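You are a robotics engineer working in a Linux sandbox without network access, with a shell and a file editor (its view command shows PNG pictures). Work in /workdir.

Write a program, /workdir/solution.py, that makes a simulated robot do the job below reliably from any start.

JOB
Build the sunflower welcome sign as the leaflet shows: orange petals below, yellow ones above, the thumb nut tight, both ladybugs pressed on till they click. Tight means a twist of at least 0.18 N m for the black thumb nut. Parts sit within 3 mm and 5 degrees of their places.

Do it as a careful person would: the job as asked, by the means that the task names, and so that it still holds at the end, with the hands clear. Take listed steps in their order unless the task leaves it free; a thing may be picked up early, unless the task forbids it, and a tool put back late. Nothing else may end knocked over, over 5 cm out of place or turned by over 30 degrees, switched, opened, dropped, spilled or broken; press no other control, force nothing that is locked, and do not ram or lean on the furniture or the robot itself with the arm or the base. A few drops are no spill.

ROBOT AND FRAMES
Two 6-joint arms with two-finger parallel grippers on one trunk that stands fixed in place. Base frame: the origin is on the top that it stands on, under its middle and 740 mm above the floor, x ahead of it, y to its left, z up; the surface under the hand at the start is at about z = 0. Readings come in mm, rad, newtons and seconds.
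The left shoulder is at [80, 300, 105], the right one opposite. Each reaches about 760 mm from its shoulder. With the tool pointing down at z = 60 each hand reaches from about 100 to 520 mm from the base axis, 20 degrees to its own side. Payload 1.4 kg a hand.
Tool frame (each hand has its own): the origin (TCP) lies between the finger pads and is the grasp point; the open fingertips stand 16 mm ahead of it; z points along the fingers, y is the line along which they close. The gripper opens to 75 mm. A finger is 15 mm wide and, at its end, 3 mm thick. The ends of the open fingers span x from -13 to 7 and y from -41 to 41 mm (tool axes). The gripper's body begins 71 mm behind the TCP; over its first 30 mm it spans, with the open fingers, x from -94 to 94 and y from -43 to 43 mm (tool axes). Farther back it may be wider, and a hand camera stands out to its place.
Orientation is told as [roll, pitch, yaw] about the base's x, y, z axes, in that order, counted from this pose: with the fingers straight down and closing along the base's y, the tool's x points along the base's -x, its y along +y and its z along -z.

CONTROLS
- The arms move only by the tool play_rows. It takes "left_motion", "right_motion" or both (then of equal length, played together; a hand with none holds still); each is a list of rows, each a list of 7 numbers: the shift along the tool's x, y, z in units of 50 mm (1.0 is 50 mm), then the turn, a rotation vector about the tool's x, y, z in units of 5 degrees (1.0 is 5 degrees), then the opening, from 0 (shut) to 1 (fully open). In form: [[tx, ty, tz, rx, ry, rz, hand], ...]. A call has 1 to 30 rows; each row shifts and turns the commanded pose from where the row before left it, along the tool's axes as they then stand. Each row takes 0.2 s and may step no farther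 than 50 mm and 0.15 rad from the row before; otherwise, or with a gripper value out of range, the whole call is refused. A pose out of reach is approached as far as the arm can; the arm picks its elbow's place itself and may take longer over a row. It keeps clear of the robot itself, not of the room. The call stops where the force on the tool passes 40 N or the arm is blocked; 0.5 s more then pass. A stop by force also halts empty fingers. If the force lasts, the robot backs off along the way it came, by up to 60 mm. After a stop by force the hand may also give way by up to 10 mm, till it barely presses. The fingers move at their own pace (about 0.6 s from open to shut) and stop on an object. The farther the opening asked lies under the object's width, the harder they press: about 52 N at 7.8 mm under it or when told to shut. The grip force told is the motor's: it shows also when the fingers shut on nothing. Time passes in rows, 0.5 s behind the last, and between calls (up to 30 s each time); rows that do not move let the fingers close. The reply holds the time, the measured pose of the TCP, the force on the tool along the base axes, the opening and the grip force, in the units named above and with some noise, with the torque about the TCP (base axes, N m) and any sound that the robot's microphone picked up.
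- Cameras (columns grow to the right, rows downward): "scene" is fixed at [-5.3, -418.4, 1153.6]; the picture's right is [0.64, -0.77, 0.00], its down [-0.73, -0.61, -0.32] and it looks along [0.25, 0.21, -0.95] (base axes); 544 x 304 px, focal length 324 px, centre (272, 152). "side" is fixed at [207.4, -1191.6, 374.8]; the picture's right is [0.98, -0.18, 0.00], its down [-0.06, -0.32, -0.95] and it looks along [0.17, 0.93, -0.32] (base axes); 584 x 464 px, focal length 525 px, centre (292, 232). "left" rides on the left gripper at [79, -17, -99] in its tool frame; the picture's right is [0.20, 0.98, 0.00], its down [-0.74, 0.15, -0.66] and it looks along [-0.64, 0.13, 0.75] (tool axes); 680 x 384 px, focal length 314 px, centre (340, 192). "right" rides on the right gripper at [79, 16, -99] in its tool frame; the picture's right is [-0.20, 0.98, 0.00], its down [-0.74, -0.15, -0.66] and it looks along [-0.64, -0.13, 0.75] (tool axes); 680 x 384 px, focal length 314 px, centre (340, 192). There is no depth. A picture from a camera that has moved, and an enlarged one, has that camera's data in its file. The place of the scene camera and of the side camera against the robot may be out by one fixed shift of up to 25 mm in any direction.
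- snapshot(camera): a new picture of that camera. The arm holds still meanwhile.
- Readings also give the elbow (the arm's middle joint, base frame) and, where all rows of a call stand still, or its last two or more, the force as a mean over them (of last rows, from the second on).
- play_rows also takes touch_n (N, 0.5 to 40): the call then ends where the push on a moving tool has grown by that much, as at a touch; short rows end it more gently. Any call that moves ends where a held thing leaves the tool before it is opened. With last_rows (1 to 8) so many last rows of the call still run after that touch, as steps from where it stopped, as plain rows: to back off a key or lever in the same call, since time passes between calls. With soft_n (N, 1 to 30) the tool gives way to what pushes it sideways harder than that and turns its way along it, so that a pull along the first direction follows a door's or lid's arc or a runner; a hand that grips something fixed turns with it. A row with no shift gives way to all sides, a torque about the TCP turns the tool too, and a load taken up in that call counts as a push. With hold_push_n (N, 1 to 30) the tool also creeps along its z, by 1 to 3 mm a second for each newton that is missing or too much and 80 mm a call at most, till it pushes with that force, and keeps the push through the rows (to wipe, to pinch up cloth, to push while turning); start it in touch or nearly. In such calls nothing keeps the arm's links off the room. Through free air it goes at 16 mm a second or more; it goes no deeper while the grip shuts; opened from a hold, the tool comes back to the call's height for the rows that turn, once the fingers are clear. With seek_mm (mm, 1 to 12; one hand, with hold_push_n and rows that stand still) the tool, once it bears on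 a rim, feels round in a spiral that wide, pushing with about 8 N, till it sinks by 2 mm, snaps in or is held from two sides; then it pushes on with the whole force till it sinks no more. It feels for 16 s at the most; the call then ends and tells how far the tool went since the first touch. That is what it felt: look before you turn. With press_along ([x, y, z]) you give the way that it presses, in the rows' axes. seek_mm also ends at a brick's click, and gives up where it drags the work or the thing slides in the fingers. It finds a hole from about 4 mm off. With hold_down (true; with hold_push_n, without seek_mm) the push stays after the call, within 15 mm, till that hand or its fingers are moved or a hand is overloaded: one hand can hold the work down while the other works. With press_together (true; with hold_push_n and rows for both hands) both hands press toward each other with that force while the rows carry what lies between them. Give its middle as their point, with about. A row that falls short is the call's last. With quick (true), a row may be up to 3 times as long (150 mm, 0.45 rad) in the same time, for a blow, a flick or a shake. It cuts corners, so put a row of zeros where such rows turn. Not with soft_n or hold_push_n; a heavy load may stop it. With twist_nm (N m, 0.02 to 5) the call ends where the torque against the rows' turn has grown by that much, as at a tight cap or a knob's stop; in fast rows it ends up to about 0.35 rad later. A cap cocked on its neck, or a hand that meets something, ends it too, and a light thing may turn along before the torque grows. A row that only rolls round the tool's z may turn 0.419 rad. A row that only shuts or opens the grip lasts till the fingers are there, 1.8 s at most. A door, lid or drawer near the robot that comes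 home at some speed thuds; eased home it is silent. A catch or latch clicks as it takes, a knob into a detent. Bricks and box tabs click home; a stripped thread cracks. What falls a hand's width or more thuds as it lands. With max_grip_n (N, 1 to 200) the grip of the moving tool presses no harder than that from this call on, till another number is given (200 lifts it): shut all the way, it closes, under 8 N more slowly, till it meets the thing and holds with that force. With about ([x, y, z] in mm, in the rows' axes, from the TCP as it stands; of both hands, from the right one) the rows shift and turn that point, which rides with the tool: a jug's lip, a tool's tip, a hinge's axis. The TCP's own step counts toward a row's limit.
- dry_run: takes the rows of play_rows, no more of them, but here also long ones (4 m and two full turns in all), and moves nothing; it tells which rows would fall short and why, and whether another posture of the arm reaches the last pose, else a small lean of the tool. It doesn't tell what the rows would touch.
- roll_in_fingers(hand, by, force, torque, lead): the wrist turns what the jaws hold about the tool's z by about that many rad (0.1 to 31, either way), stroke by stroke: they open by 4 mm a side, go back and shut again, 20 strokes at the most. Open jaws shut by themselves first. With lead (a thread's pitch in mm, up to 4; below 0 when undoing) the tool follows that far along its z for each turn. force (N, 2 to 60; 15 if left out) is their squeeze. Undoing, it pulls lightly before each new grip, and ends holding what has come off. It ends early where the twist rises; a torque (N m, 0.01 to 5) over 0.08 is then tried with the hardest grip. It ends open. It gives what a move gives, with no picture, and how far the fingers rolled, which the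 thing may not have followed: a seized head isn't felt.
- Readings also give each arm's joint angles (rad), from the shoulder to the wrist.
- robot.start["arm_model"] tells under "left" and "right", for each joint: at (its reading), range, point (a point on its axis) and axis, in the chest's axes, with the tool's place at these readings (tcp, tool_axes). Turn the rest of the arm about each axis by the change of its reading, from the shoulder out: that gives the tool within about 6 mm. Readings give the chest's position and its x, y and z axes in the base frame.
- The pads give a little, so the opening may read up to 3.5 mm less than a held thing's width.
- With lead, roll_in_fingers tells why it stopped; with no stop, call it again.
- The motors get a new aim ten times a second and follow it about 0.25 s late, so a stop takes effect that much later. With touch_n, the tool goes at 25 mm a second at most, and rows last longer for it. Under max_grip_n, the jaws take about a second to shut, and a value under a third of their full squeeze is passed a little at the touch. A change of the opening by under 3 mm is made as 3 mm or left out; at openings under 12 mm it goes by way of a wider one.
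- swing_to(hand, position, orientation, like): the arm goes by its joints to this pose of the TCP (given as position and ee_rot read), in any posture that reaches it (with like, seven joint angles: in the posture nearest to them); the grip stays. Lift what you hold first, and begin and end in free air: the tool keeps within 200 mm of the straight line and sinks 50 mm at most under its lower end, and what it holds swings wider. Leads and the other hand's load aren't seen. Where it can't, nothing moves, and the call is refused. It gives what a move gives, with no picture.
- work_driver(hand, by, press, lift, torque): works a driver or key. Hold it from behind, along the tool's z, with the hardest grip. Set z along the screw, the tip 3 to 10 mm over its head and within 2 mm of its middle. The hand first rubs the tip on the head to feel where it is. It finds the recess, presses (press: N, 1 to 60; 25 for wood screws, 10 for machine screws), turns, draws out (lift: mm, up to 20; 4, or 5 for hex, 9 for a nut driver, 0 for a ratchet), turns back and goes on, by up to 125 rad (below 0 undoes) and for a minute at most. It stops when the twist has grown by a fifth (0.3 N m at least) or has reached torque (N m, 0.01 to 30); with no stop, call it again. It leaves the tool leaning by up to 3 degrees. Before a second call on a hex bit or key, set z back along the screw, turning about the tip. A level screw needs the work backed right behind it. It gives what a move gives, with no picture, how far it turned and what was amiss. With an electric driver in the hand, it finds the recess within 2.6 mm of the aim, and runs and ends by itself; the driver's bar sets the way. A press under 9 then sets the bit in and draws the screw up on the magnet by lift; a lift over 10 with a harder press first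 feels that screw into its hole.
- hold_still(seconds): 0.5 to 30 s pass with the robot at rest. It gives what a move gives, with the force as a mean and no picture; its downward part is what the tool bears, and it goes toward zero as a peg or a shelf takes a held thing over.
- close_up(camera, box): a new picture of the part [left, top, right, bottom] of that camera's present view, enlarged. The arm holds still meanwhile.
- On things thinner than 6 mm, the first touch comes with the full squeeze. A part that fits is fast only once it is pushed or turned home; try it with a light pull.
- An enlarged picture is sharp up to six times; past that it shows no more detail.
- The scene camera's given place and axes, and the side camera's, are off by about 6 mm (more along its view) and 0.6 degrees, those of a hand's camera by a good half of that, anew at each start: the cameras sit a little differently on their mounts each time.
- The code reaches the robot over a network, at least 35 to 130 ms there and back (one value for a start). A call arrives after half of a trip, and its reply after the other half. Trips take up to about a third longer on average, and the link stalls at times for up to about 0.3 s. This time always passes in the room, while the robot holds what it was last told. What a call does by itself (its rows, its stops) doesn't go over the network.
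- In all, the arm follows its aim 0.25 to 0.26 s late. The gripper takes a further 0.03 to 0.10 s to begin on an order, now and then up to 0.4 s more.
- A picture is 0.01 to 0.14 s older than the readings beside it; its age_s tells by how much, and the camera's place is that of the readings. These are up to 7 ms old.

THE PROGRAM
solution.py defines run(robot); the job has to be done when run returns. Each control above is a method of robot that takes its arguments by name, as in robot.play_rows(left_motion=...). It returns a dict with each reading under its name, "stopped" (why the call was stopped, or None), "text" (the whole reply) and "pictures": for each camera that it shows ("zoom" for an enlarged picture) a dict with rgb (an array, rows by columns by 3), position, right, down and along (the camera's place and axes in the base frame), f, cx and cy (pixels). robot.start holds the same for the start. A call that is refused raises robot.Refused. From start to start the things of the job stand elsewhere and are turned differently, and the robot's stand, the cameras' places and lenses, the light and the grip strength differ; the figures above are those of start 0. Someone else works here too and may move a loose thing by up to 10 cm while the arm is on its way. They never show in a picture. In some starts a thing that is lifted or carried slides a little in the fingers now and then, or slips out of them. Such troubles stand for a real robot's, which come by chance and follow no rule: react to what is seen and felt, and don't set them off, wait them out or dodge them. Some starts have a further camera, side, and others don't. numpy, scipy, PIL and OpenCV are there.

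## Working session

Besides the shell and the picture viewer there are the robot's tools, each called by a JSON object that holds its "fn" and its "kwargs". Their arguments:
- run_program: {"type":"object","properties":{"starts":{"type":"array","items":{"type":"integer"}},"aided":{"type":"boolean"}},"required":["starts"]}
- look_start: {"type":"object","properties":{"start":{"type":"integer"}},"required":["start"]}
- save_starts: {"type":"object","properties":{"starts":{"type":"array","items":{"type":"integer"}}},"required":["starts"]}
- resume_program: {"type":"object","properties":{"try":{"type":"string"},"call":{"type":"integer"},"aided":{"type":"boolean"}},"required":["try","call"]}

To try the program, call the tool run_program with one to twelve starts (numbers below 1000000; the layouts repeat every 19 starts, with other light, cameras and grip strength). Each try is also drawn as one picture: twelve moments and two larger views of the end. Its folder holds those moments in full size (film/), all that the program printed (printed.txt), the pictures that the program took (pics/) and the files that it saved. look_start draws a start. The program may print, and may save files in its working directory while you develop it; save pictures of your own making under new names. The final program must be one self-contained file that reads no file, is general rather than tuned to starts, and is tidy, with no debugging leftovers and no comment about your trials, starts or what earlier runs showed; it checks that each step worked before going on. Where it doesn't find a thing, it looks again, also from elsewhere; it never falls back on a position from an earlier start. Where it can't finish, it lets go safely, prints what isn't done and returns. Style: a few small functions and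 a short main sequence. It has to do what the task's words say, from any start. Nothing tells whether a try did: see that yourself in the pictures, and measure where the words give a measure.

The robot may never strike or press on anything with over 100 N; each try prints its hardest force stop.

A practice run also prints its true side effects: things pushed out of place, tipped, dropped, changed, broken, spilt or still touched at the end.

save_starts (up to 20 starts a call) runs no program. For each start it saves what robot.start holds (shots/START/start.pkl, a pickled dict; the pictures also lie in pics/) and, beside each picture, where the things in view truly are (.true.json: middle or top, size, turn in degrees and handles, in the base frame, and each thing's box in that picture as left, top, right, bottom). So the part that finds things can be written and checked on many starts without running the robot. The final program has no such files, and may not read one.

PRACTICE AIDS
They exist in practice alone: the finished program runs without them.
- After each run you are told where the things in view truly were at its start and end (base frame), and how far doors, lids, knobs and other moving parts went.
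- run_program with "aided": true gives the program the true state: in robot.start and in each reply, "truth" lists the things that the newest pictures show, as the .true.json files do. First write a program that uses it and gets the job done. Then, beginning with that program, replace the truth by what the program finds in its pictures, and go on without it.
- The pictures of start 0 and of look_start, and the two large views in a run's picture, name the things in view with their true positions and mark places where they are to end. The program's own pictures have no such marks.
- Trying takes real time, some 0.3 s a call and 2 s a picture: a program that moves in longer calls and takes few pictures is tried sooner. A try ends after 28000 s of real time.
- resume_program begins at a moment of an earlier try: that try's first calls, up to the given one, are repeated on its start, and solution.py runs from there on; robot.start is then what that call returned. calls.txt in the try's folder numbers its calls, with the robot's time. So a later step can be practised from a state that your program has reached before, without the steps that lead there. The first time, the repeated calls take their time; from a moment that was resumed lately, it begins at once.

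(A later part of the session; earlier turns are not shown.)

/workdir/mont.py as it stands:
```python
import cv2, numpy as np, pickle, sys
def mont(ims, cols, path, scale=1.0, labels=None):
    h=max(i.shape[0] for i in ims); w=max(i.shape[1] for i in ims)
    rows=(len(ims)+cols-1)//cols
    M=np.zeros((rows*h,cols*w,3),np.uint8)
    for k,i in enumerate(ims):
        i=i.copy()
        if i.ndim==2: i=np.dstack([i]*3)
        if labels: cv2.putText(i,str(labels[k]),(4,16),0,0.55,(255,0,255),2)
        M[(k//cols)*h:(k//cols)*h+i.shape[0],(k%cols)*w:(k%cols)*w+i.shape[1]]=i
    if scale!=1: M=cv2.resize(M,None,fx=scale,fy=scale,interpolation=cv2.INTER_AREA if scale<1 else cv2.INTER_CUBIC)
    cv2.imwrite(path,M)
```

```bash
cd /workdir; cat > kin.py <<'E'
import numpy as np, pickle
from scipy.spatial.transform import Rotation as Rot
R0=np.diag([-1.,1,-1])
def rot(rpy): return Rot.from_euler('xyz',rpy).as_matrix()@R0
def rv(v): return Rot.from_rotvec(v).as_matrix()
class Kin:
    def __init__(s,m,chest):
        s.i=[0,1,3,4,5,6]
        s.at=np.array(m['at'])[s.i]; s.lo,s.hi=np.array(m['range'])[s.i].T
        s.pt=np.array(m['point'])[s.i]+chest; s.ax=np.array(m['axis'])[s.i]; s.ax/=np.linalg.norm(s.ax,axis=1)[:,None]
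        s.tcp=np.array(m['tcp'])+chest; u,_,v=np.linalg.svd(np.array(m['tool_axes']).T); s.R=u@v
    def fk(s,q):
        R=np.eye(3); t=np.zeros(3); P=[];A=[]
        for k in range(6):
            P.append(R@s.pt[k]+t); A.append(R@s.ax[k])
            Q=rv(s.ax[k]*(q[k]-s.at[k])); t=t+R@(s.pt[k]-Q@s.pt[k]); R=R@Q
        p=R@s.tcp+t
        return p,R@s.R,np.array(P),np.array(A)
    def ik(s,p,R,q=None,margin=0.0):
        q=s.at.copy() if q is None else np.array(q,float)
        for it in range(60):
            p0,Rq,P,A=s.fk(q)
            e=np.r_[p-p0,200*Rot.from_matrix(R@Rq.T).as_rotvec()]
            if np.linalg.norm(e)<0.05: break
            J=np.vstack([np.cross(A,p0-P).T,200*A.T])
            d=np.linalg.solve(J.T@J+25*np.eye(6),J.T@e)
            q=np.clip(q+d*min(1,0.4/np.abs(d).max()),s.lo+margin,s.hi-margin)
        return q,np.linalg.norm(e)
if __name__=='__main__':
    S=pickle.load(open('shots/0/start.pkl','rb'))
    k=Kin(S['arm_model']['right'],np.array(S['chest position']))
    for pitch in (0,-0.2,0.2):
      print('pitch',pitch)
      for z in (10,40,80,100,120,140,160,180,220):
        print(z,[x for x in range(100,700,20) if k.ik(np.array([x,-300,z]),rot([0,pitch,0]))[1]<0.5])
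E
python3 kin.py; python3 - <<'E'
import json,glob
for i in range(19):
    T=json.load(open(f'/workdir/shots/{i}/pics/000_scene.true.json'))['things']
    print(i,' '.join(f"{t['name'].split()[0][:2]}({t['centre'][0]:.0f},{t['centre'][1]:.0f},{t['yaw']:.0f})" for t in T))
E
```

```text
pitch 0
10 [100, 120, 140, 160, 180, 200, 220, 240, 260, 280, 300, 320, 340, 360, 380, 400, 420, 440, 460, 480, 500, 520]
40 [100, 120, 140, 160, 180, 200, 220, 240, 260, 280, 300, 320, 340, 360, 380, 400, 420, 440, 460, 480, 500]
80 [100, 120, 140, 160, 180, 200, 220, 240, 260, 280, 300, 320, 340, 360, 380, 400, 420, 440, 460, 480]
100 [100, 120, 140, 160, 180, 200, 220, 240, 260, 280, 300, 320, 340, 360, 380, 400, 420, 440, 460]
120 [120, 140, 160, 180, 200, 220, 240, 260, 280, 300, 320, 340, 360, 380, 400, 420, 440]
140 [160, 180, 200, 220, 240, 260, 280, 300, 320, 340, 360, 380, 400, 420]
160 [200, 220, 240, 260, 280, 300, 320, 340, 360, 380]
180 [280]
220 []
pitch -0.2
10 [100, 120, 140, 160, 180, 200, 220, 240, 260, 280, 300, 320, 340, 360, 380, 400, 420, 440, 460, 480, 500, 520, 540, 560]
40 [100, 120, 140, 160, 180, 200, 220, 240, 260, 280, 300, 320, 340, 360, 380, 400, 420, 440, 460, 480, 500, 520, 540, 560]
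80 [100, 120, 140, 160, 180, 200, 220, 240, 260, 280, 300, 320, 340, 360, 380, 400, 420, 440, 460, 480, 500, 520, 540]
100 [100, 120, 140, 160, 180, 200, 220, 240, 260, 280, 300, 320, 340, 360, 380, 400, 420, 440, 460, 480, 500, 520, 540]
120 [120, 140, 160, 180, 200, 220, 240, 260, 280, 300, 320, 340, 360, 380, 400, 420, 440, 460, 480, 500, 520]
140 [140, 160, 180, 200, 220, 240, 260, 280, 300, 320, 340, 360, 380, 400, 420, 440, 460, 480, 500]
160 [160, 180, 200, 220, 240, 260, 280, 300, 320, 340, 360, 380, 400, 420, 440, 460, 480]
180 [180, 200, 220, 240, 260, 280, 300, 320, 340, 360, 380, 400, 420, 440, 460]
220 [280, 300, 320, 340, 360]
pitch 0.2
10 [100, 120, 140, 160, 180, 200, 220, 240, 260, 280, 300, 320, 340, 360, 380, 400, 420, 440, 460]
40 [100, 120, 140, 160, 180, 200, 220, 240, 260, 280, 300, 320, 340, 360, 380, 400, 420, 440]
80 [100, 120, 140, 160, 180, 200, 220, 240, 260, 280, 300, 320, 340, 360, 380, 400]
100 [100, 120, 140, 160, 180, 200, 220, 240, 260, 280, 300, 320, 340, 360, 380]
120 [140, 160, 180, 200, 220, 240, 260, 280, 300, 320, 340]
140 [200, 220, 240, 260, 280]
160 []
180 []
220 []
0 bl(312,-262,2) or(258,19,0) or(258,82,1) or(323,195,144) or(188,-70,-1) or(516,3,-141) or(445,115,34) st(469,-490,-100) ye(329,340,11) ye(194,260,157) ye(382,10,23) ye(479,233,-154) ye(493,315,6) ye(651,183,-28) br(290,-636,-89) gr(37,-456,-6)
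1 bl(269,-313,-92) or(170,-75,7) or(292,90,107) or(314,-87,6) or(331,-14,10) or(438,-275,96) or(479,-121,62) st(608,-662,10) ye(137,82,130) ye(531,-16,179) ye(183,194,-101) ye(393,80,-78) ye(291,209,174) ye(540,76,25) br(222,-588,2) gr(4,-702,161)
2 bl(330,-320,-90) or(507,-186,-90) or(384,-88,176) or(198,-49,-84) or(408,-2,5) or(517,-350,-114) or(591,17,-102) st(326,-594,-90) ye(242,67,-10) ye(146,191,20) ye(378,63,0) ye(401,228,-136) ye(333,139,-2) ye(547,193,81) br(120,-555,89) gr(114,-721,-106)
3 bl(330,-120,-90) or(380,119,-4) or(111,-68,83) or(529,-148,-60) or(361,200,12) or(615,263,109) or(497,129,17) st(419,-410,-118) ye(81,118,159) ye(353,305,-117) ye(215,259,-26) ye(231,370,-152) ye(330,459,-69) ye(481,298,106) br(218,-390,2) gr(102,-459,72)
4 bl(313,-313,-90) or(134,-31,56) or(255,-69,-44) or(405,-87,-5) or(370,-4,2) or(488,-211,-97) or(450,98,152) st(458,-625,-88) ye(87,158,-30) ye(308,81,-3) ye(464,231,154) ye(355,267,31) ye(571,45,179) ye(596,162,-54) br(272,-597,-88) gr(383,-798,-5)
5 bl(298,-323,-87) or(115,32,-137) or(285,-11,4) or(431,-90,-12) or(605,34,119) or(520,-246,-137) or(473,-7,-12) st(409,-596,-89) ye(418,267,177) ye(264,121,-169) ye(378,63,0) ye(135,202,100) ye(501,152,58) ye(399,169,-173) br(172,-594,-78) gr(415,-793,179)
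6 bl(288,-210,-90) or(253,25,-4) or(260,89,0) or(369,12,-5) or(382,96,-25) or(516,38,38) or(506,-72,173) st(436,-514,-94) ye(130,114,-18) ye(253,315,153) ye(404,182,170) ye(404,280,-162) ye(506,149,-75) ye(624,274,-43) br(273,-506,-88) gr(133,-504,78)
7 bl(328,-218,-92) or(135,-213,-81) or(344,36,1) or(387,124,31) or(264,302,-127) or(517,-192,65) or(221,77,-96) st(357,-548,-91) ye(514,344,65) ye(273,189,-109) ye(425,376,91) ye(508,182,-121) ye(661,66,-28) ye(356,238,-99) br(182,-502,-38) gr(43,-554,98)
8 bl(298,-326,-89) or(100,-91,-69) or(190,232,-50) or(394,-85,-28) or(492,178,-43) or(260,-72,-38) or(378,266,-75) st(359,-623,-61) ye(139,19,20) ye(185,113,-22) ye(308,38,-30) ye(505,-52,-89) ye(444,57,-7) ye(715,13,58) br(80,-546,-138) gr(208,-811,96)
9 bl(338,-228,-88) or(247,323,71) or(265,66,-12) or(377,0,-1) or(378,89,0) or(580,214,0) or(502,-71,-91) st(411,-521,-89) ye(151,14,71) ye(121,152,-147) ye(237,168,153) ye(376,342,-53) ye(465,212,-177) ye(501,64,107) br(231,-485,-91) gr(79,-605,-163)
10 bl(330,-320,-90) or(235,-95,1) or(149,-7,180) or(346,-93,12) or(385,-7,-16) or(510,-72,-12) or(473,41,90) st(501,-607,-89) ye(204,135,-62) ye(274,232,-175) ye(466,233,54) ye(393,114,-122) ye(518,-244,146) ye(640,158,-55) br(61,-497,-82) gr(574,-743,-129)
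11 bl(297,-165,-90) or(174,60,-2) or(260,139,0) or(330,60,-9) or(417,156,29) or(470,-273,100) or(649,201,71) st(420,-446,-83) ye(175,230,-25) ye(391,369,120) ye(485,263,-175) ye(311,264,21) ye(531,376,18) ye(584,108,-179) br(595,-503,-90) gr(279,-586,71)
12 bl(280,-270,-90) or(121,-10,-153) or(320,288,-18) or(223,-13,81) or(456,-126,102) or(459,-22,175) or(480,296,157) st(351,-540,-92) ye(241,112,-21) ye(189,268,-115) ye(351,-20,127) ye(348,195,-6) ye(393,114,14) ye(543,71,158) br(69,-473,10) gr(204,-733,66)
13 bl(293,-237,-92) or(121,107,-75) or(241,20,-103) or(505,-180,94) or(228,130,9) or(499,279,-54) or(632,133,-67) st(292,-515,-85) ye(327,237,25) ye(219,291,2) ye(23,-119,89) ye(487,-48,59) ye(351,112,-177) ye(465,85,17) br(117,-534,-93) gr(455,-751,38)
14 bl(238,-328,-89) or(59,-156,56) or(168,-79,-95) or(150,28,176) or(258,-44,5) or(435,-282,-178) or(401,-53,-52) st(315,-600,-84) ye(19,161,123) ye(188,142,92) ye(263,46,-3) ye(320,150,130) ye(481,71,-4) ye(471,206,-9) br(135,-604,121) gr(133,-762,66)
15 bl(272,-265,-90) or(210,-35,0) or(260,38,172) or(329,-43,5) or(454,-158,-99) or(465,-313,-14) or(463,40,-154) st(381,-544,-89) ye(14,91,-177) ye(77,-104,-166) ye(245,141,90) ye(224,245,-178) ye(452,317,85) ye(423,185,-40) br(87,-539,-179) gr(650,-516,33)
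16 bl(319,-328,-90) or(292,-65,-132) or(388,80,-10) or(507,-355,77) or(402,-78,-99) or(522,-230,-81) or(590,-9,102) st(420,-592,-90) ye(156,17,36) ye(145,151,-155) ye(261,205,16) ye(376,199,-139) ye(500,65,4) ye(595,140,-175) br(257,-602,-73) gr(135,-697,-90)
17 bl(305,-96,5) or(198,90,22) or(344,438,92) or(181,185,178) or(349,110,104) or(470,132,-28) or(542,364,80) st(412,-322,0) ye(262,278,-10) ye(201,426,146) ye(661,212,125) ye(400,334,157) ye(384,243,-16) ye(451,448,106) br(208,-347,174) gr(124,-520,87)
18 bl(344,-303,-179) or(149,-68,-114) or(260,-111,38) or(422,-89,9) or(408,-4,6) or(520,-74,81) or(517,231,148) st(400,-556,-71) ye(237,80,26) ye(110,157,90) ye(394,108,14) ye(656,3,89) ye(569,42,-21) ye(357,246,-139) br(204,-527,-14) gr(207,-735,-24)
```

```bash
cd /workdir; cat > solution.py <<'E'
import numpy as np, pickle
from scipy.spatial.transform import Rotation as Rot
R0=np.diag([-1.,1,-1])
def rot(rpy): return Rot.from_euler('xyz',rpy).as_matrix()@R0
def rv(v): return Rot.from_rotvec(v).as_matrix()
class Arm:
    def __init__(s,robot,h):
        s.r=robot; s.h=h; s.p=np.array(robot.start[h+'_position']); s.R=rot(robot.start[h+'_ee_rot'])
    def go(s,p,R,w=1,step=30,**kw):
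        p=np.array(p,float); v=Rot.from_matrix(s.R.T@R).as_rotvec()
        n=int(max(1,np.ceil(np.linalg.norm(p-s.p)/step),np.ceil(np.linalg.norm(v)/0.12)))
        rows=[];Rk=s.R
        for i in range(n):
            rows.append([*(Rk.T@(p-s.p)/n/50),*(np.degrees(v)/n/5),w]); Rk=Rk@rv(v/n)
        r=s.r.play_rows(**{s.h+'_motion':[[float(x) for x in q] for q in rows]},**kw); s.p,s.R=p,R
        print('GO',p,Rot.from_matrix(R@R0).as_euler('xyz').round(3),'->',r[s.h+'_position'],r[s.h+'_ee_rot'],r[s.h+'_force'],r['stopped'],r['time'],list(r.get('pictures',{})))
        return r
def run(robot):
    a=Arm(robot,'right')
    for i in range(3): r=a.go(a.p,a.R)
    print(r['text']); print(r.keys())
    r=a.go([400,-280,250],rot([0,-0.7,0])); print(r['text'])
    for i in range(3): r=a.go(a.p,a.R)
    r=robot.snapshot(camera='right'); print(r['text'])
    r=robot.close_up(camera='right',box=[100,0,340,135])
    r=robot.close_up(camera='right',box=[300,0,540,135])
    r=a.go([440,-280,330],rot([0,-1.0,0])); 
    r=robot.snapshot(camera='right'); print(r['text'])
    r=a.go([400,-260,150],rot([0,0.0,0])); 
    r=robot.snapshot(camera='right')
    r=a.go([330,-500,140],rot([0,0.0,-0.6])); 
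    r=robot.snapshot(camera='right')
    r=robot.snapshot(camera='scene')
    r=robot.close_up(camera='scene',box=[290,0,425,125])
    r=robot.close_up(camera='scene',box=[235,100,355,220])
    r=robot.close_up(camera='side',box=[160,200,370,290])
    r=robot.close_up(camera='side',box=[360,85,520,270]); print(r['text'])
E
```

```text
(no output)
```

{"fn": "run_program", "kwargs": {"starts": [0]}}

```text
start 0: the program ran to its end; ended at 13 s after 21 calls; force stops 0; side effects: none; picture: runs/004_start0/film.png
truly, at the start (base frame, mm): blue sign board middle [312.0, -262.0, 39.0], turned 2.0 degrees; orange petal middle [258.0, 19.0, 6.0], turned 0.0 degrees; orange petal middle [258.0, 82.0, 6.0], turned 1.0 degrees; orange petal middle [323.0, 195.0, 6.0], turned 144.0 degrees; orange petal middle [188.0, -70.0, 6.0], turned -1.0 degrees; orange petal middle [516.0, 3.0, 6.0], turned -141.0 degrees; orange petal middle [445.0, 115.0, 6.0], turned 34.0 degrees; star plate middle [469.0, -490.0, 8.0], turned -100.0 degrees; yellow petal middle [329.0, 340.0, 6.0], turned 11.0 degrees; yellow petal middle [194.0, 260.0, 6.0], turned 157.0 degrees; yellow petal middle [382.0, 10.0, 6.0], turned 23.0 degrees; yellow petal middle [479.0, 233.0, 6.0], turned -154.0 degrees; yellow petal middle [493.0, 315.0, 6.0], turned 6.0 degrees; yellow petal middle [651.0, 183.0, 6.0], turned -28.0 degrees; brown seed disc middle [290.0, -636.0, 11.0], turned -89.0 degrees; green wooden leaf middle [37.0, -456.0, 6.0], turned -6.0 degrees
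truly, at the end (base frame, mm): blue sign board middle [312.0, -262.0, 39.0], turned 2.0 degrees; orange petal middle [258.0, 19.0, 6.0], turned 0.0 degrees; orange petal middle [258.0, 82.0, 6.0], turned 1.0 degrees; orange petal middle [323.0, 195.0, 6.0], turned 144.0 degrees; orange petal middle [188.0, -70.0, 6.0], turned -1.0 degrees; orange petal middle [516.0, 3.0, 6.0], turned -141.0 degrees; orange petal middle [445.0, 115.0, 6.0], turned 34.0 degrees; star plate middle [469.0, -490.0, 8.0], turned -100.0 degrees; yellow petal middle [329.0, 340.0, 6.0], turned 11.0 degrees; yellow petal middle [194.0, 260.0, 6.0], turned 157.0 degrees; yellow petal middle [382.0, 10.0, 6.0], turned 23.0 degrees; yellow petal middle [479.0, 233.0, 6.0], turned -154.0 degrees; yellow petal middle [493.0, 315.0, 6.0], turned 6.0 degrees; yellow petal middle [651.0, 183.0, 6.0], turned -28.0 degrees; brown seed disc middle [290.0, -636.0, 11.0], turned -89.0 degrees; green wooden leaf middle [37.0, -456.0, 6.0], turned -6.0 degrees
0.017, -0.007]
right_force: [-0.6, 0.7, 0.2]
right_mean force: [-0.08, 0.2, -0.11]
right_ft_torque: [0.03, 0.01, -0.03]
right_width: 74.9
right_grasp_force: 0.1
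right_joint angles: [0.01, 0.45, 0.0, 1.286, 1.421, 1.555, 0.017]
right_elbow: [194.9, -299.1, 342.9]
right joints allow a turn about the tool's z of: [2.094, -2.094]
chest position: [-0.1, -0.1, 105.0]
chest axes: [[1.0, 0.0, 0.0], [0.0, 1.0, 0.0], [0.0, 0.0, 1.0]]
dict_keys(['stopped', 'text', 'time', 'left_position', 'left_ee_rot', 'left_force', 'left_mean force', 'left_ft_torque', 'left_width', 'left_grasp_force', 'left_joint angles', 'left_elbow', 'right_position', 'right_ee_rot', 'right_force', 'right_mean force', 'right_ft_torque', 'right_width', 'right_grasp_force', 'right_joint angles', 'right_elbow', "right joints allow a turn about the tool's z of", 'chest position', 'chest axes', 'pictures'])
GO [ 400. -280.  250.] [ 0.  -0.7  0. ] -> [394.7, -280.7, 251.1] [0.004, -0.679, 0.012] [0.2, -0.8, 2.9] None 4.1 []
time: 4.1
left_position: [397.5, 293.5, 113.1]
left_ee_rot: [-0.014, 0.011, 0.007]
left_force: [-0.2, -0.2, 0.5]
left_ft_torque: [-0.01, -0.01, 0.01]
left_width: 74.9
left_grasp_force: 0.0
left_joint angles: [0.01, 0.438, 0.0, 1.339, 1.375, 1.557, 0.017]
left_elbow: [192.0, 299.1, 344.3]
right_position: [394.7, -280.7, 251.1]
right_ee_rot: [0.004, -0.679, 0.012]
right_force: [0.2, -0.8, 2.9]
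right_ft_torque: [0.03, -0.01, 0.05]
right_width: 74.9
right_grasp_force: 0.1
right_joint angles: [0.066, -0.127, 0.0, 1.536, 1.054, 1.6, 0.042]
right_elbow: [47.1, -301.1, 367.0]
right joints allow a turn about the tool's z of: [2.094, -2.094]
chest position: [-0.1, -0.1, 105.0]
chest axes: [[1.0, 0.0, 0.0], [0.0, 1.0, 0.0], [0.0, 0.0, 1.0]]
GO [ 400. -280.  250.] [ 0.  -0.7  0. ] -> [397.3, -280.5, 251.7] [0.004, -0.689, 0.012] [1.5, -0.4, 2.2] None 4.8 []
GO [ 400. -280.  250.] [ 0.  -0.7  0. ] -> [397.3, -280.5, 251.6] [0.004, -0.689, 0.012] [1.3, -0.7, 1.6] None 5.6 []
GO [ 400. -280.  250.] [ 0.  -0.7  0. ] -> [397.3, -280.5, 251.5] [0.004, -0.689, 0.012] [1.0, 0.0, 1.0] None 6.3 []
taken
GO [ 440. -280.  330.] [ 0. -1.  0.] -> [435.0, -280.5, 322.1] [0.012, -0.962, -0.003] [-1.2, -1.2, -1.5] None 7.7 []
taken
GO [ 400. -260.  150.] [0. 0. 0.] -> [399.8, -266.3, 149.0] [-0.016, -0.013, 0.007] [-3.6, -0.8, -2.8] None 10.1 []
GO [ 330. -500.  140.] [ 0.   0.  -0.6] -> [326.3, -497.4, 143.2] [-0.014, -0.007, -0.613] [-2.9, 1.0, -1.1] None 12.6 []
2.51 times; it has an f, cx and cy of its own
```

```bash
cd /workdir; ls runs/004_start0 runs/004_start0/*/; cat runs/004_start0/calls.txt | cut -c1-200; head -8 runs/004_start0/printed.txt
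```

```text
runs/004_start0:
calls.txt
film
film.png
pics
printed.txt
solution.py

runs/004_start0/film/:
00_0s.png
01_0s.png
02_6s.png
03_6s.png
04_6s.png
05_13s.png
06_13s.png
07_13s.png
08_13s.png
09_13s.png
10_13s.png
11_13s.png

runs/004_start0/pics/:
000_left.json
000_left.png
000_right.json
000_right.png
000_scene.json
000_scene.png
000_side.json
000_side.png
009_right.json
009_right.png
010_zoom.json
010_zoom.png
011_zoom.json
011_zoom.png
013_right.json
013_right.png
015_right.json
015_right.png
018_right.json
018_right.png
019_scene.json
019_scene.png
020_zoom.json
020_zoom.png
021_zoom.json
021_zoom.png
022_zoom.json
022_zoom.png
023_zoom.json
023_zoom.png
1 0.8 s play_rows
2 1.5 s play_rows
3 2.3 s play_rows
4 4.1 s play_rows
5 4.8 s play_rows
6 5.6 s play_rows
7 6.3 s play_rows
8 6.4 s snapshot
9 6.5 s close_up
10 6.5 s close_up
11 7.7 s play_rows
12 7.8 s snapshot
13 10.1 s play_rows
14 10.2 s snapshot
15 12.6 s play_rows
16 12.6 s snapshot
17 12.7 s snapshot
18 12.7 s close_up
19 12.8 s close_up
20 12.8 s close_up
21 12.9 s close_up
GO [ 398.4 -293.2  121.4] [ 0.016  0.019 -0.007] -> [398.5, -292.9, 121.3] [0.016, 0.017, -0.007] [-0.5, 0.1, -0.6] None 0.8 []
GO [ 398.4 -293.2  121.4] [ 0.016  0.019 -0.007] -> [398.5, -292.9, 121.3] [0.016, 0.017, -0.007] [-0.7, 0.5, -0.2] None 1.5 []
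GO [ 398.4 -293.2  121.4] [ 0.016  0.019 -0.007] -> [398.5, -292.9, 121.3] [0.016, 0.017, -0.007] [-0.6, 0.7, 0.2] None 2.3 []
time: 2.3
left_position: [397.5, 293.5, 113.1]
left_ee_rot: [-0.014, 0.011, 0.007]
left_force: [0.1, 0.4, 0.5]
left_mean force: [-0.14, -0.47, -0.17]
```

View /workdir/runs/004_start0/film.png

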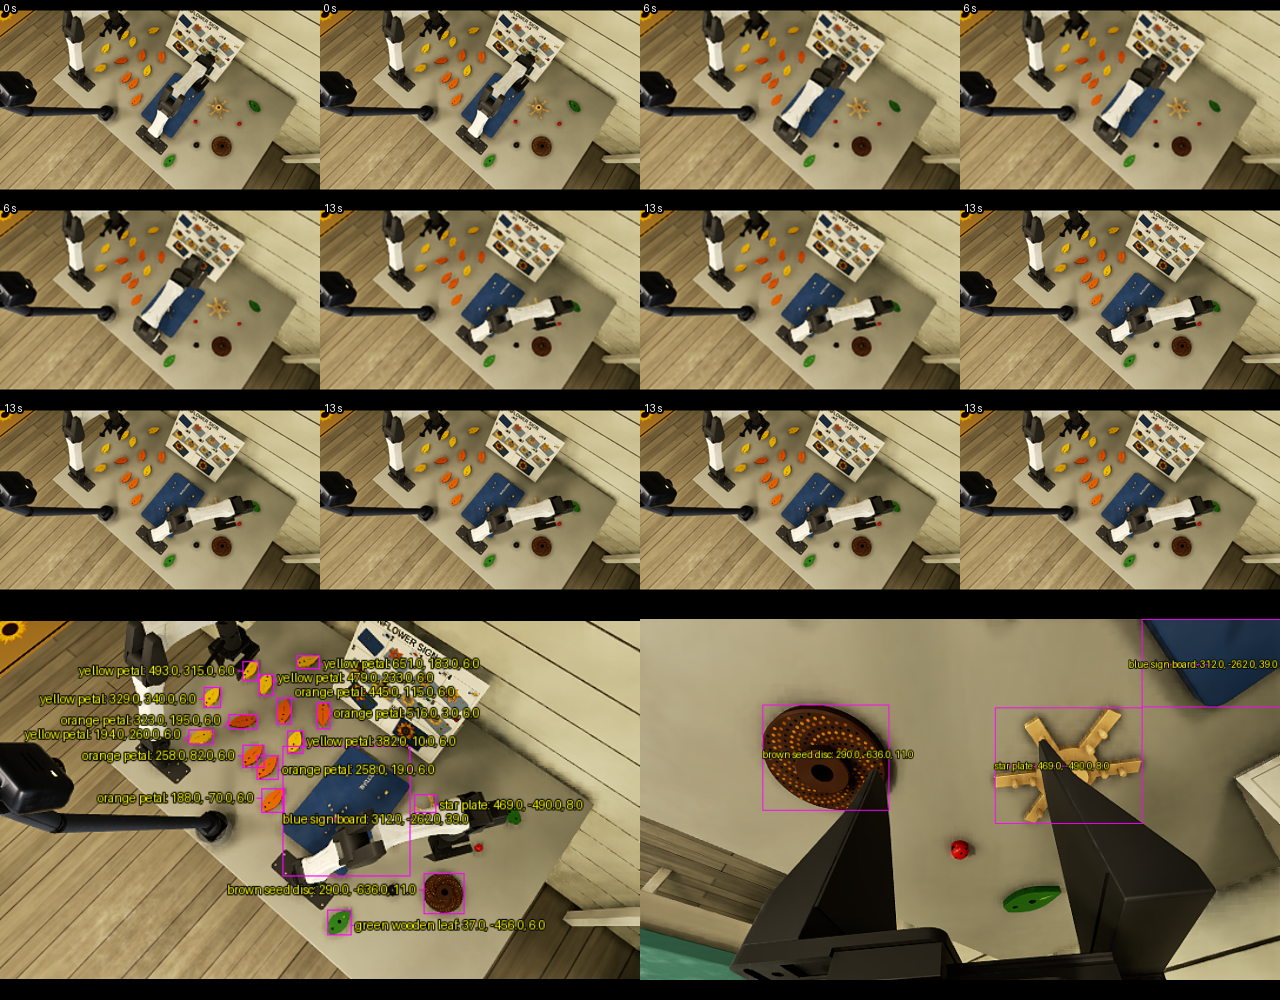

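```bash
cd /workdir; python3 -c "
from mont import *
d='runs/004_start0/pics/'
f=lambda n: cv2.imread(d+n+'.png')
for n in ['010_zoom','020_zoom','021_zoom','022_zoom','023_zoom']: print(f(n).shape, open(d+n+'.json').read())
mont([f(n)[::-1,::-1] for n in ['009_right','013_right','010_zoom','011_zoom']],2,'tmp/a.png')
mont([f(n) for n in ['020_zoom','021_zoom','022_zoom','023_zoom']],2,'tmp/b.png')
"
```

```text
(384, 680, 3) {"position": [272.3, -265.8, 277.3], "right": [0.1426, 0.9809, 0.1322], "down": [0.1536, -0.1539, 0.9761], "along": [0.9778, -0.1188, -0.1726], "f": 889.7, "cx": 680.0, "cy": 544.0, "age_s": 0.054}
(304, 544, 3) {"position": [-5.3, -418.4, 1153.6], "right": [0.6422, -0.7665, 0.0], "down": [-0.7256, -0.608, -0.3222], "along": [0.247, 0.2069, -0.9467], "f": 789.1, "cx": 64.1, "cy": 369.7, "age_s": 0.026}
(304, 544, 3) {"position": [-5.3, -418.4, 1153.6], "right": [0.6422, -0.7665, 0.0], "down": [-0.7256, -0.608, -0.3222], "along": [0.247, 0.2069, -0.9467], "f": 821.9, "cx": 213.7, "cy": 131.7, "age_s": 0.053}
(464, 584, 3) {"position": [207.4, -1191.6, 374.8], "right": [0.9833, -0.1821, 0.0], "down": [-0.0586, -0.3163, -0.9469], "along": [0.1725, 0.931, -0.3216], "f": 1460.7, "cx": 367.1, "cy": 195.8, "age_s": 0.046}
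(464, 584, 3) {"position": [207.4, -1191.6, 374.8], "right": [0.9833, -0.1821, 0.0], "down": [-0.0586, -0.3163, -0.9469], "along": [0.1725, 0.931, -0.3216], "f": 1317.4, "cx": -79.2, "cy": 368.7, "age_s": 0.04}
```

View /workdir/tmp/a.png

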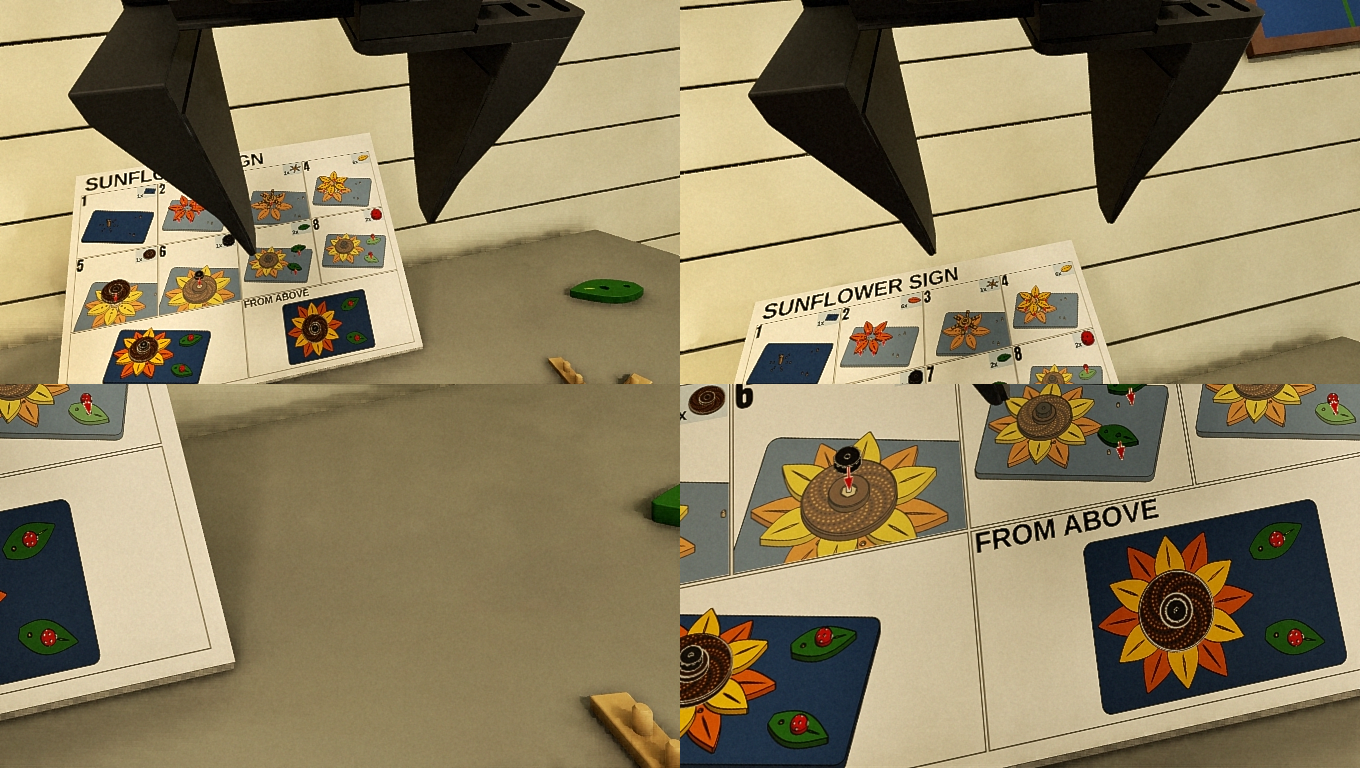

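View /workdir/tmp/b.png

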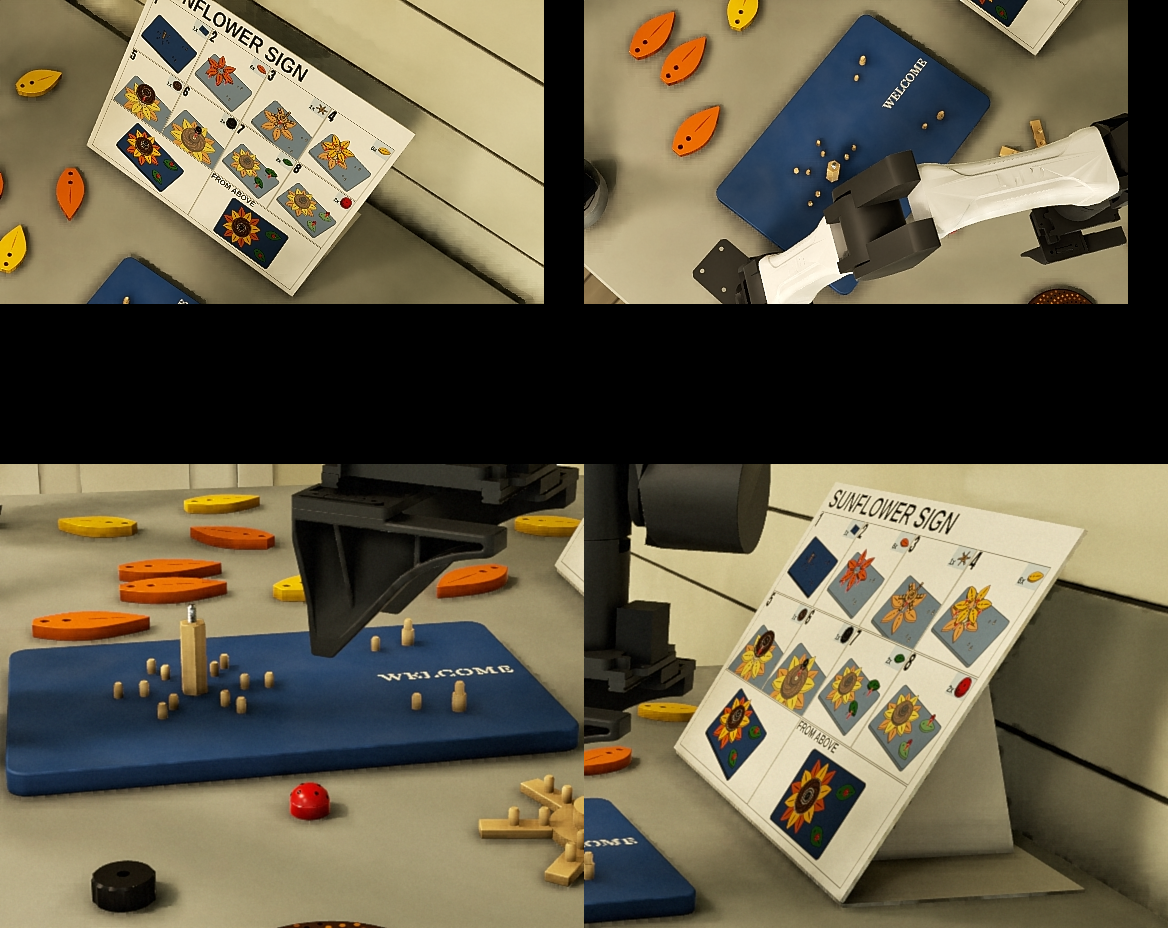

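```bash
cd /workdir; python3 - <<'E'
s=open('solution.py').read()
open('base0.py','w').write(s[:s.index('def run')].replace("        print('GO'","        s.last=r\n        if 0: print('GO'")+'''
def proj(pic,P):
    d=np.array(P,float)-pic['position']; z=d@pic['along']
    return np.array([pic['cx']+pic['f']*(d@pic['right'])/z, pic['cy']+pic['f']*(d@pic['down'])/z]),z
def zoom_at(robot,h,pic,P,size):
    u,z=proj(pic,P); hw=max(57,pic['f']*size/z*680/384/2); hh=hw*384/680
    u=np.clip(u,[hw,hh],[680-hw,384-hh])
    return robot.close_up(camera=h,box=[int(u[0]-hw),int(u[1]-hh),int(u[0]+hw),int(u[1]+hh)])
''')
E
cat base0.py > solution.py; cat >> solution.py <<'E'
def run(robot):
    a=Arm(robot,'right')
    r=a.go([420,-250,260],rot([0,-0.95,0])); r=a.go(a.p,a.R)
    r=robot.snapshot(camera='right')
    for x in (250,370,490):
        for y in (0,50):
            robot.close_up(camera='right',box=[x,y,x+140,y+79])
    r=a.go([420,-250,230],rot([0,-0.75,0])); r=a.go(a.p,a.R)
    r=robot.snapshot(camera='right')
    for x in (250,370,490):
        robot.close_up(camera='right',box=[x,30,x+160,30+90])
    def view(p,rpy,targets):
        a.go([a.p[0],a.p[1],max(a.p[2],130)],a.R); a.go([p[0],p[1],max(p[2],130)],rot(rpy)); a.go(p,rot(rpy)); a.go(a.p,a.R)
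        pic=robot.snapshot(camera='right')['pictures']['right']
        for P,s in targets: zoom_at(robot,'right',pic,P,s)
    view([240,-262,130],[0,0,0],[([245,-264,40],130)])
    view([190,-262,110],[0,0,0],[([245,-264,40],110)])
    view([430,-320,90],[0,0,0],[([415,-325,20],70)])
    view([450,-490,70],[0,0,-0.4],[])
    view([290,-636,70],[0,0,-0.9],[])
    view([37,-456,50],[0,0,-1.5],[])
    view([180,-530,40],[0,0,-1.0],[([180,-530,10],50)])
    view([320,-450,40],[0,0,-0.5],[([320,-450,10],50)])
    b=Arm(robot,'left')
    b.go([445,115,110],rot([0,0,-0.3]));b.go([445,115,40],b.R);b.go(b.p,b.R); robot.snapshot(camera='left')
    b.go([445,115,110],b.R); b.go([329,340,110],rot([0,0,0.2]));b.go([329,340,40],b.R);b.go(b.p,b.R); robot.snapshot(camera='left')
E
```

```text
(no output)
```

{"fn": "run_program", "kwargs": {"starts": [0]}}

```text
start 0: the program ran to its end; ended at 52 s after 69 calls; force stops 0; side effects: none; picture: runs/005_start0/film.png
truly, at the start (base frame, mm): blue sign board middle [312.0, -262.0, 39.0], turned 2.0 degrees; orange petal middle [258.0, 19.0, 6.0], turned 0.0 degrees; orange petal middle [258.0, 82.0, 6.0], turned 1.0 degrees; orange petal middle [323.0, 195.0, 6.0], turned 144.0 degrees; orange petal middle [188.0, -70.0, 6.0], turned -1.0 degrees; orange petal middle [516.0, 3.0, 6.0], turned -141.0 degrees; orange petal middle [445.0, 115.0, 6.0], turned 34.0 degrees; star plate middle [469.0, -490.0, 8.0], turned -100.0 degrees; yellow petal middle [329.0, 340.0, 6.0], turned 11.0 degrees; yellow petal middle [194.0, 260.0, 6.0], turned 157.0 degrees; yellow petal middle [382.0, 10.0, 6.0], turned 23.0 degrees; yellow petal middle [479.0, 233.0, 6.0], turned -154.0 degrees; yellow petal middle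 [493.0, 315.0, 6.0], turned 6.0 degrees; yellow petal middle [651.0, 183.0, 6.0], turned -28.0 degrees; brown seed disc middle [290.0, -636.0, 11.0], turned -89.0 degrees; green wooden leaf middle [37.0, -456.0, 6.0], turned -6.0 degrees
truly, at the end (base frame, mm): blue sign board middle [312.0, -262.0, 39.0], turned 2.0 degrees; orange petal middle [258.0, 19.0, 6.0], turned 0.0 degrees; orange petal middle [258.0, 82.0, 6.0], turned 1.0 degrees; orange petal middle [323.0, 195.0, 6.0], turned 144.0 degrees; orange petal middle [188.0, -70.0, 6.0], turned -1.0 degrees; orange petal middle [516.0, 3.0, 6.0], turned -141.0 degrees; orange petal middle [445.0, 115.0, 6.0], turned 34.0 degrees; star plate middle [469.0, -490.0, 8.0], turned -100.0 degrees; yellow petal middle [329.0, 340.0, 6.0], turned 11.0 degrees; yellow petal middle [194.0, 260.0, 6.0], turned 157.0 degrees; yellow petal middle [382.0, 10.0, 6.0], turned 23.0 degrees; yellow petal middle [479.0, 233.0, 6.0], turned -154.0 degrees; yellow petal middle [493.0, 315.0, 6.0], turned 6.0 degrees; yellow petal middle [651.0, 183.0, 6.0], turned -28.0 degrees; brown seed disc middle [290.0, -636.0, 11.0], turned -89.0 degrees; green wooden leaf middle [37.0, -456.0, 6.0], turned -6.0 degrees
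```

```bash
cd /workdir; ls runs/005_start0/pics/*.png | xargs -n1 basename | tr '\n' ' '; python3 -c "
from mont import *
import glob
F=sorted(glob.glob('runs/005_start0/pics/*.png'))[4:]
f=lambda n: cv2.imread(n)[::-1,::-1]
mont([f(F[i]) for i in (6,4,2,5,3,1)],3,'tmp/a.png',0.9)
mont([f(n) for n in F[11:19]],2,'tmp/b.png',labels=[n[-13:] for n in F[11:19]])
mont([f(n) for n in F[19:]],2,'tmp/c.png',labels=[n[-13:] for n in F[19:]])
"
```

```text
000_left.png 000_right.png 000_scene.png 000_side.png 003_right.png 004_zoom.png 005_zoom.png 006_zoom.png 007_zoom.png 008_zoom.png 009_zoom.png 013_right.png 014_zoom.png 015_zoom.png 016_zoom.png 021_right.png 022_zoom.png 028_right.png 029_zoom.png 035_right.png 036_zoom.png 042_right.png 048_right.png 054_right.png 060_right.png 061_zoom.png 066_right.png 068_zoom.png 072_left.png 078_left.png 
```

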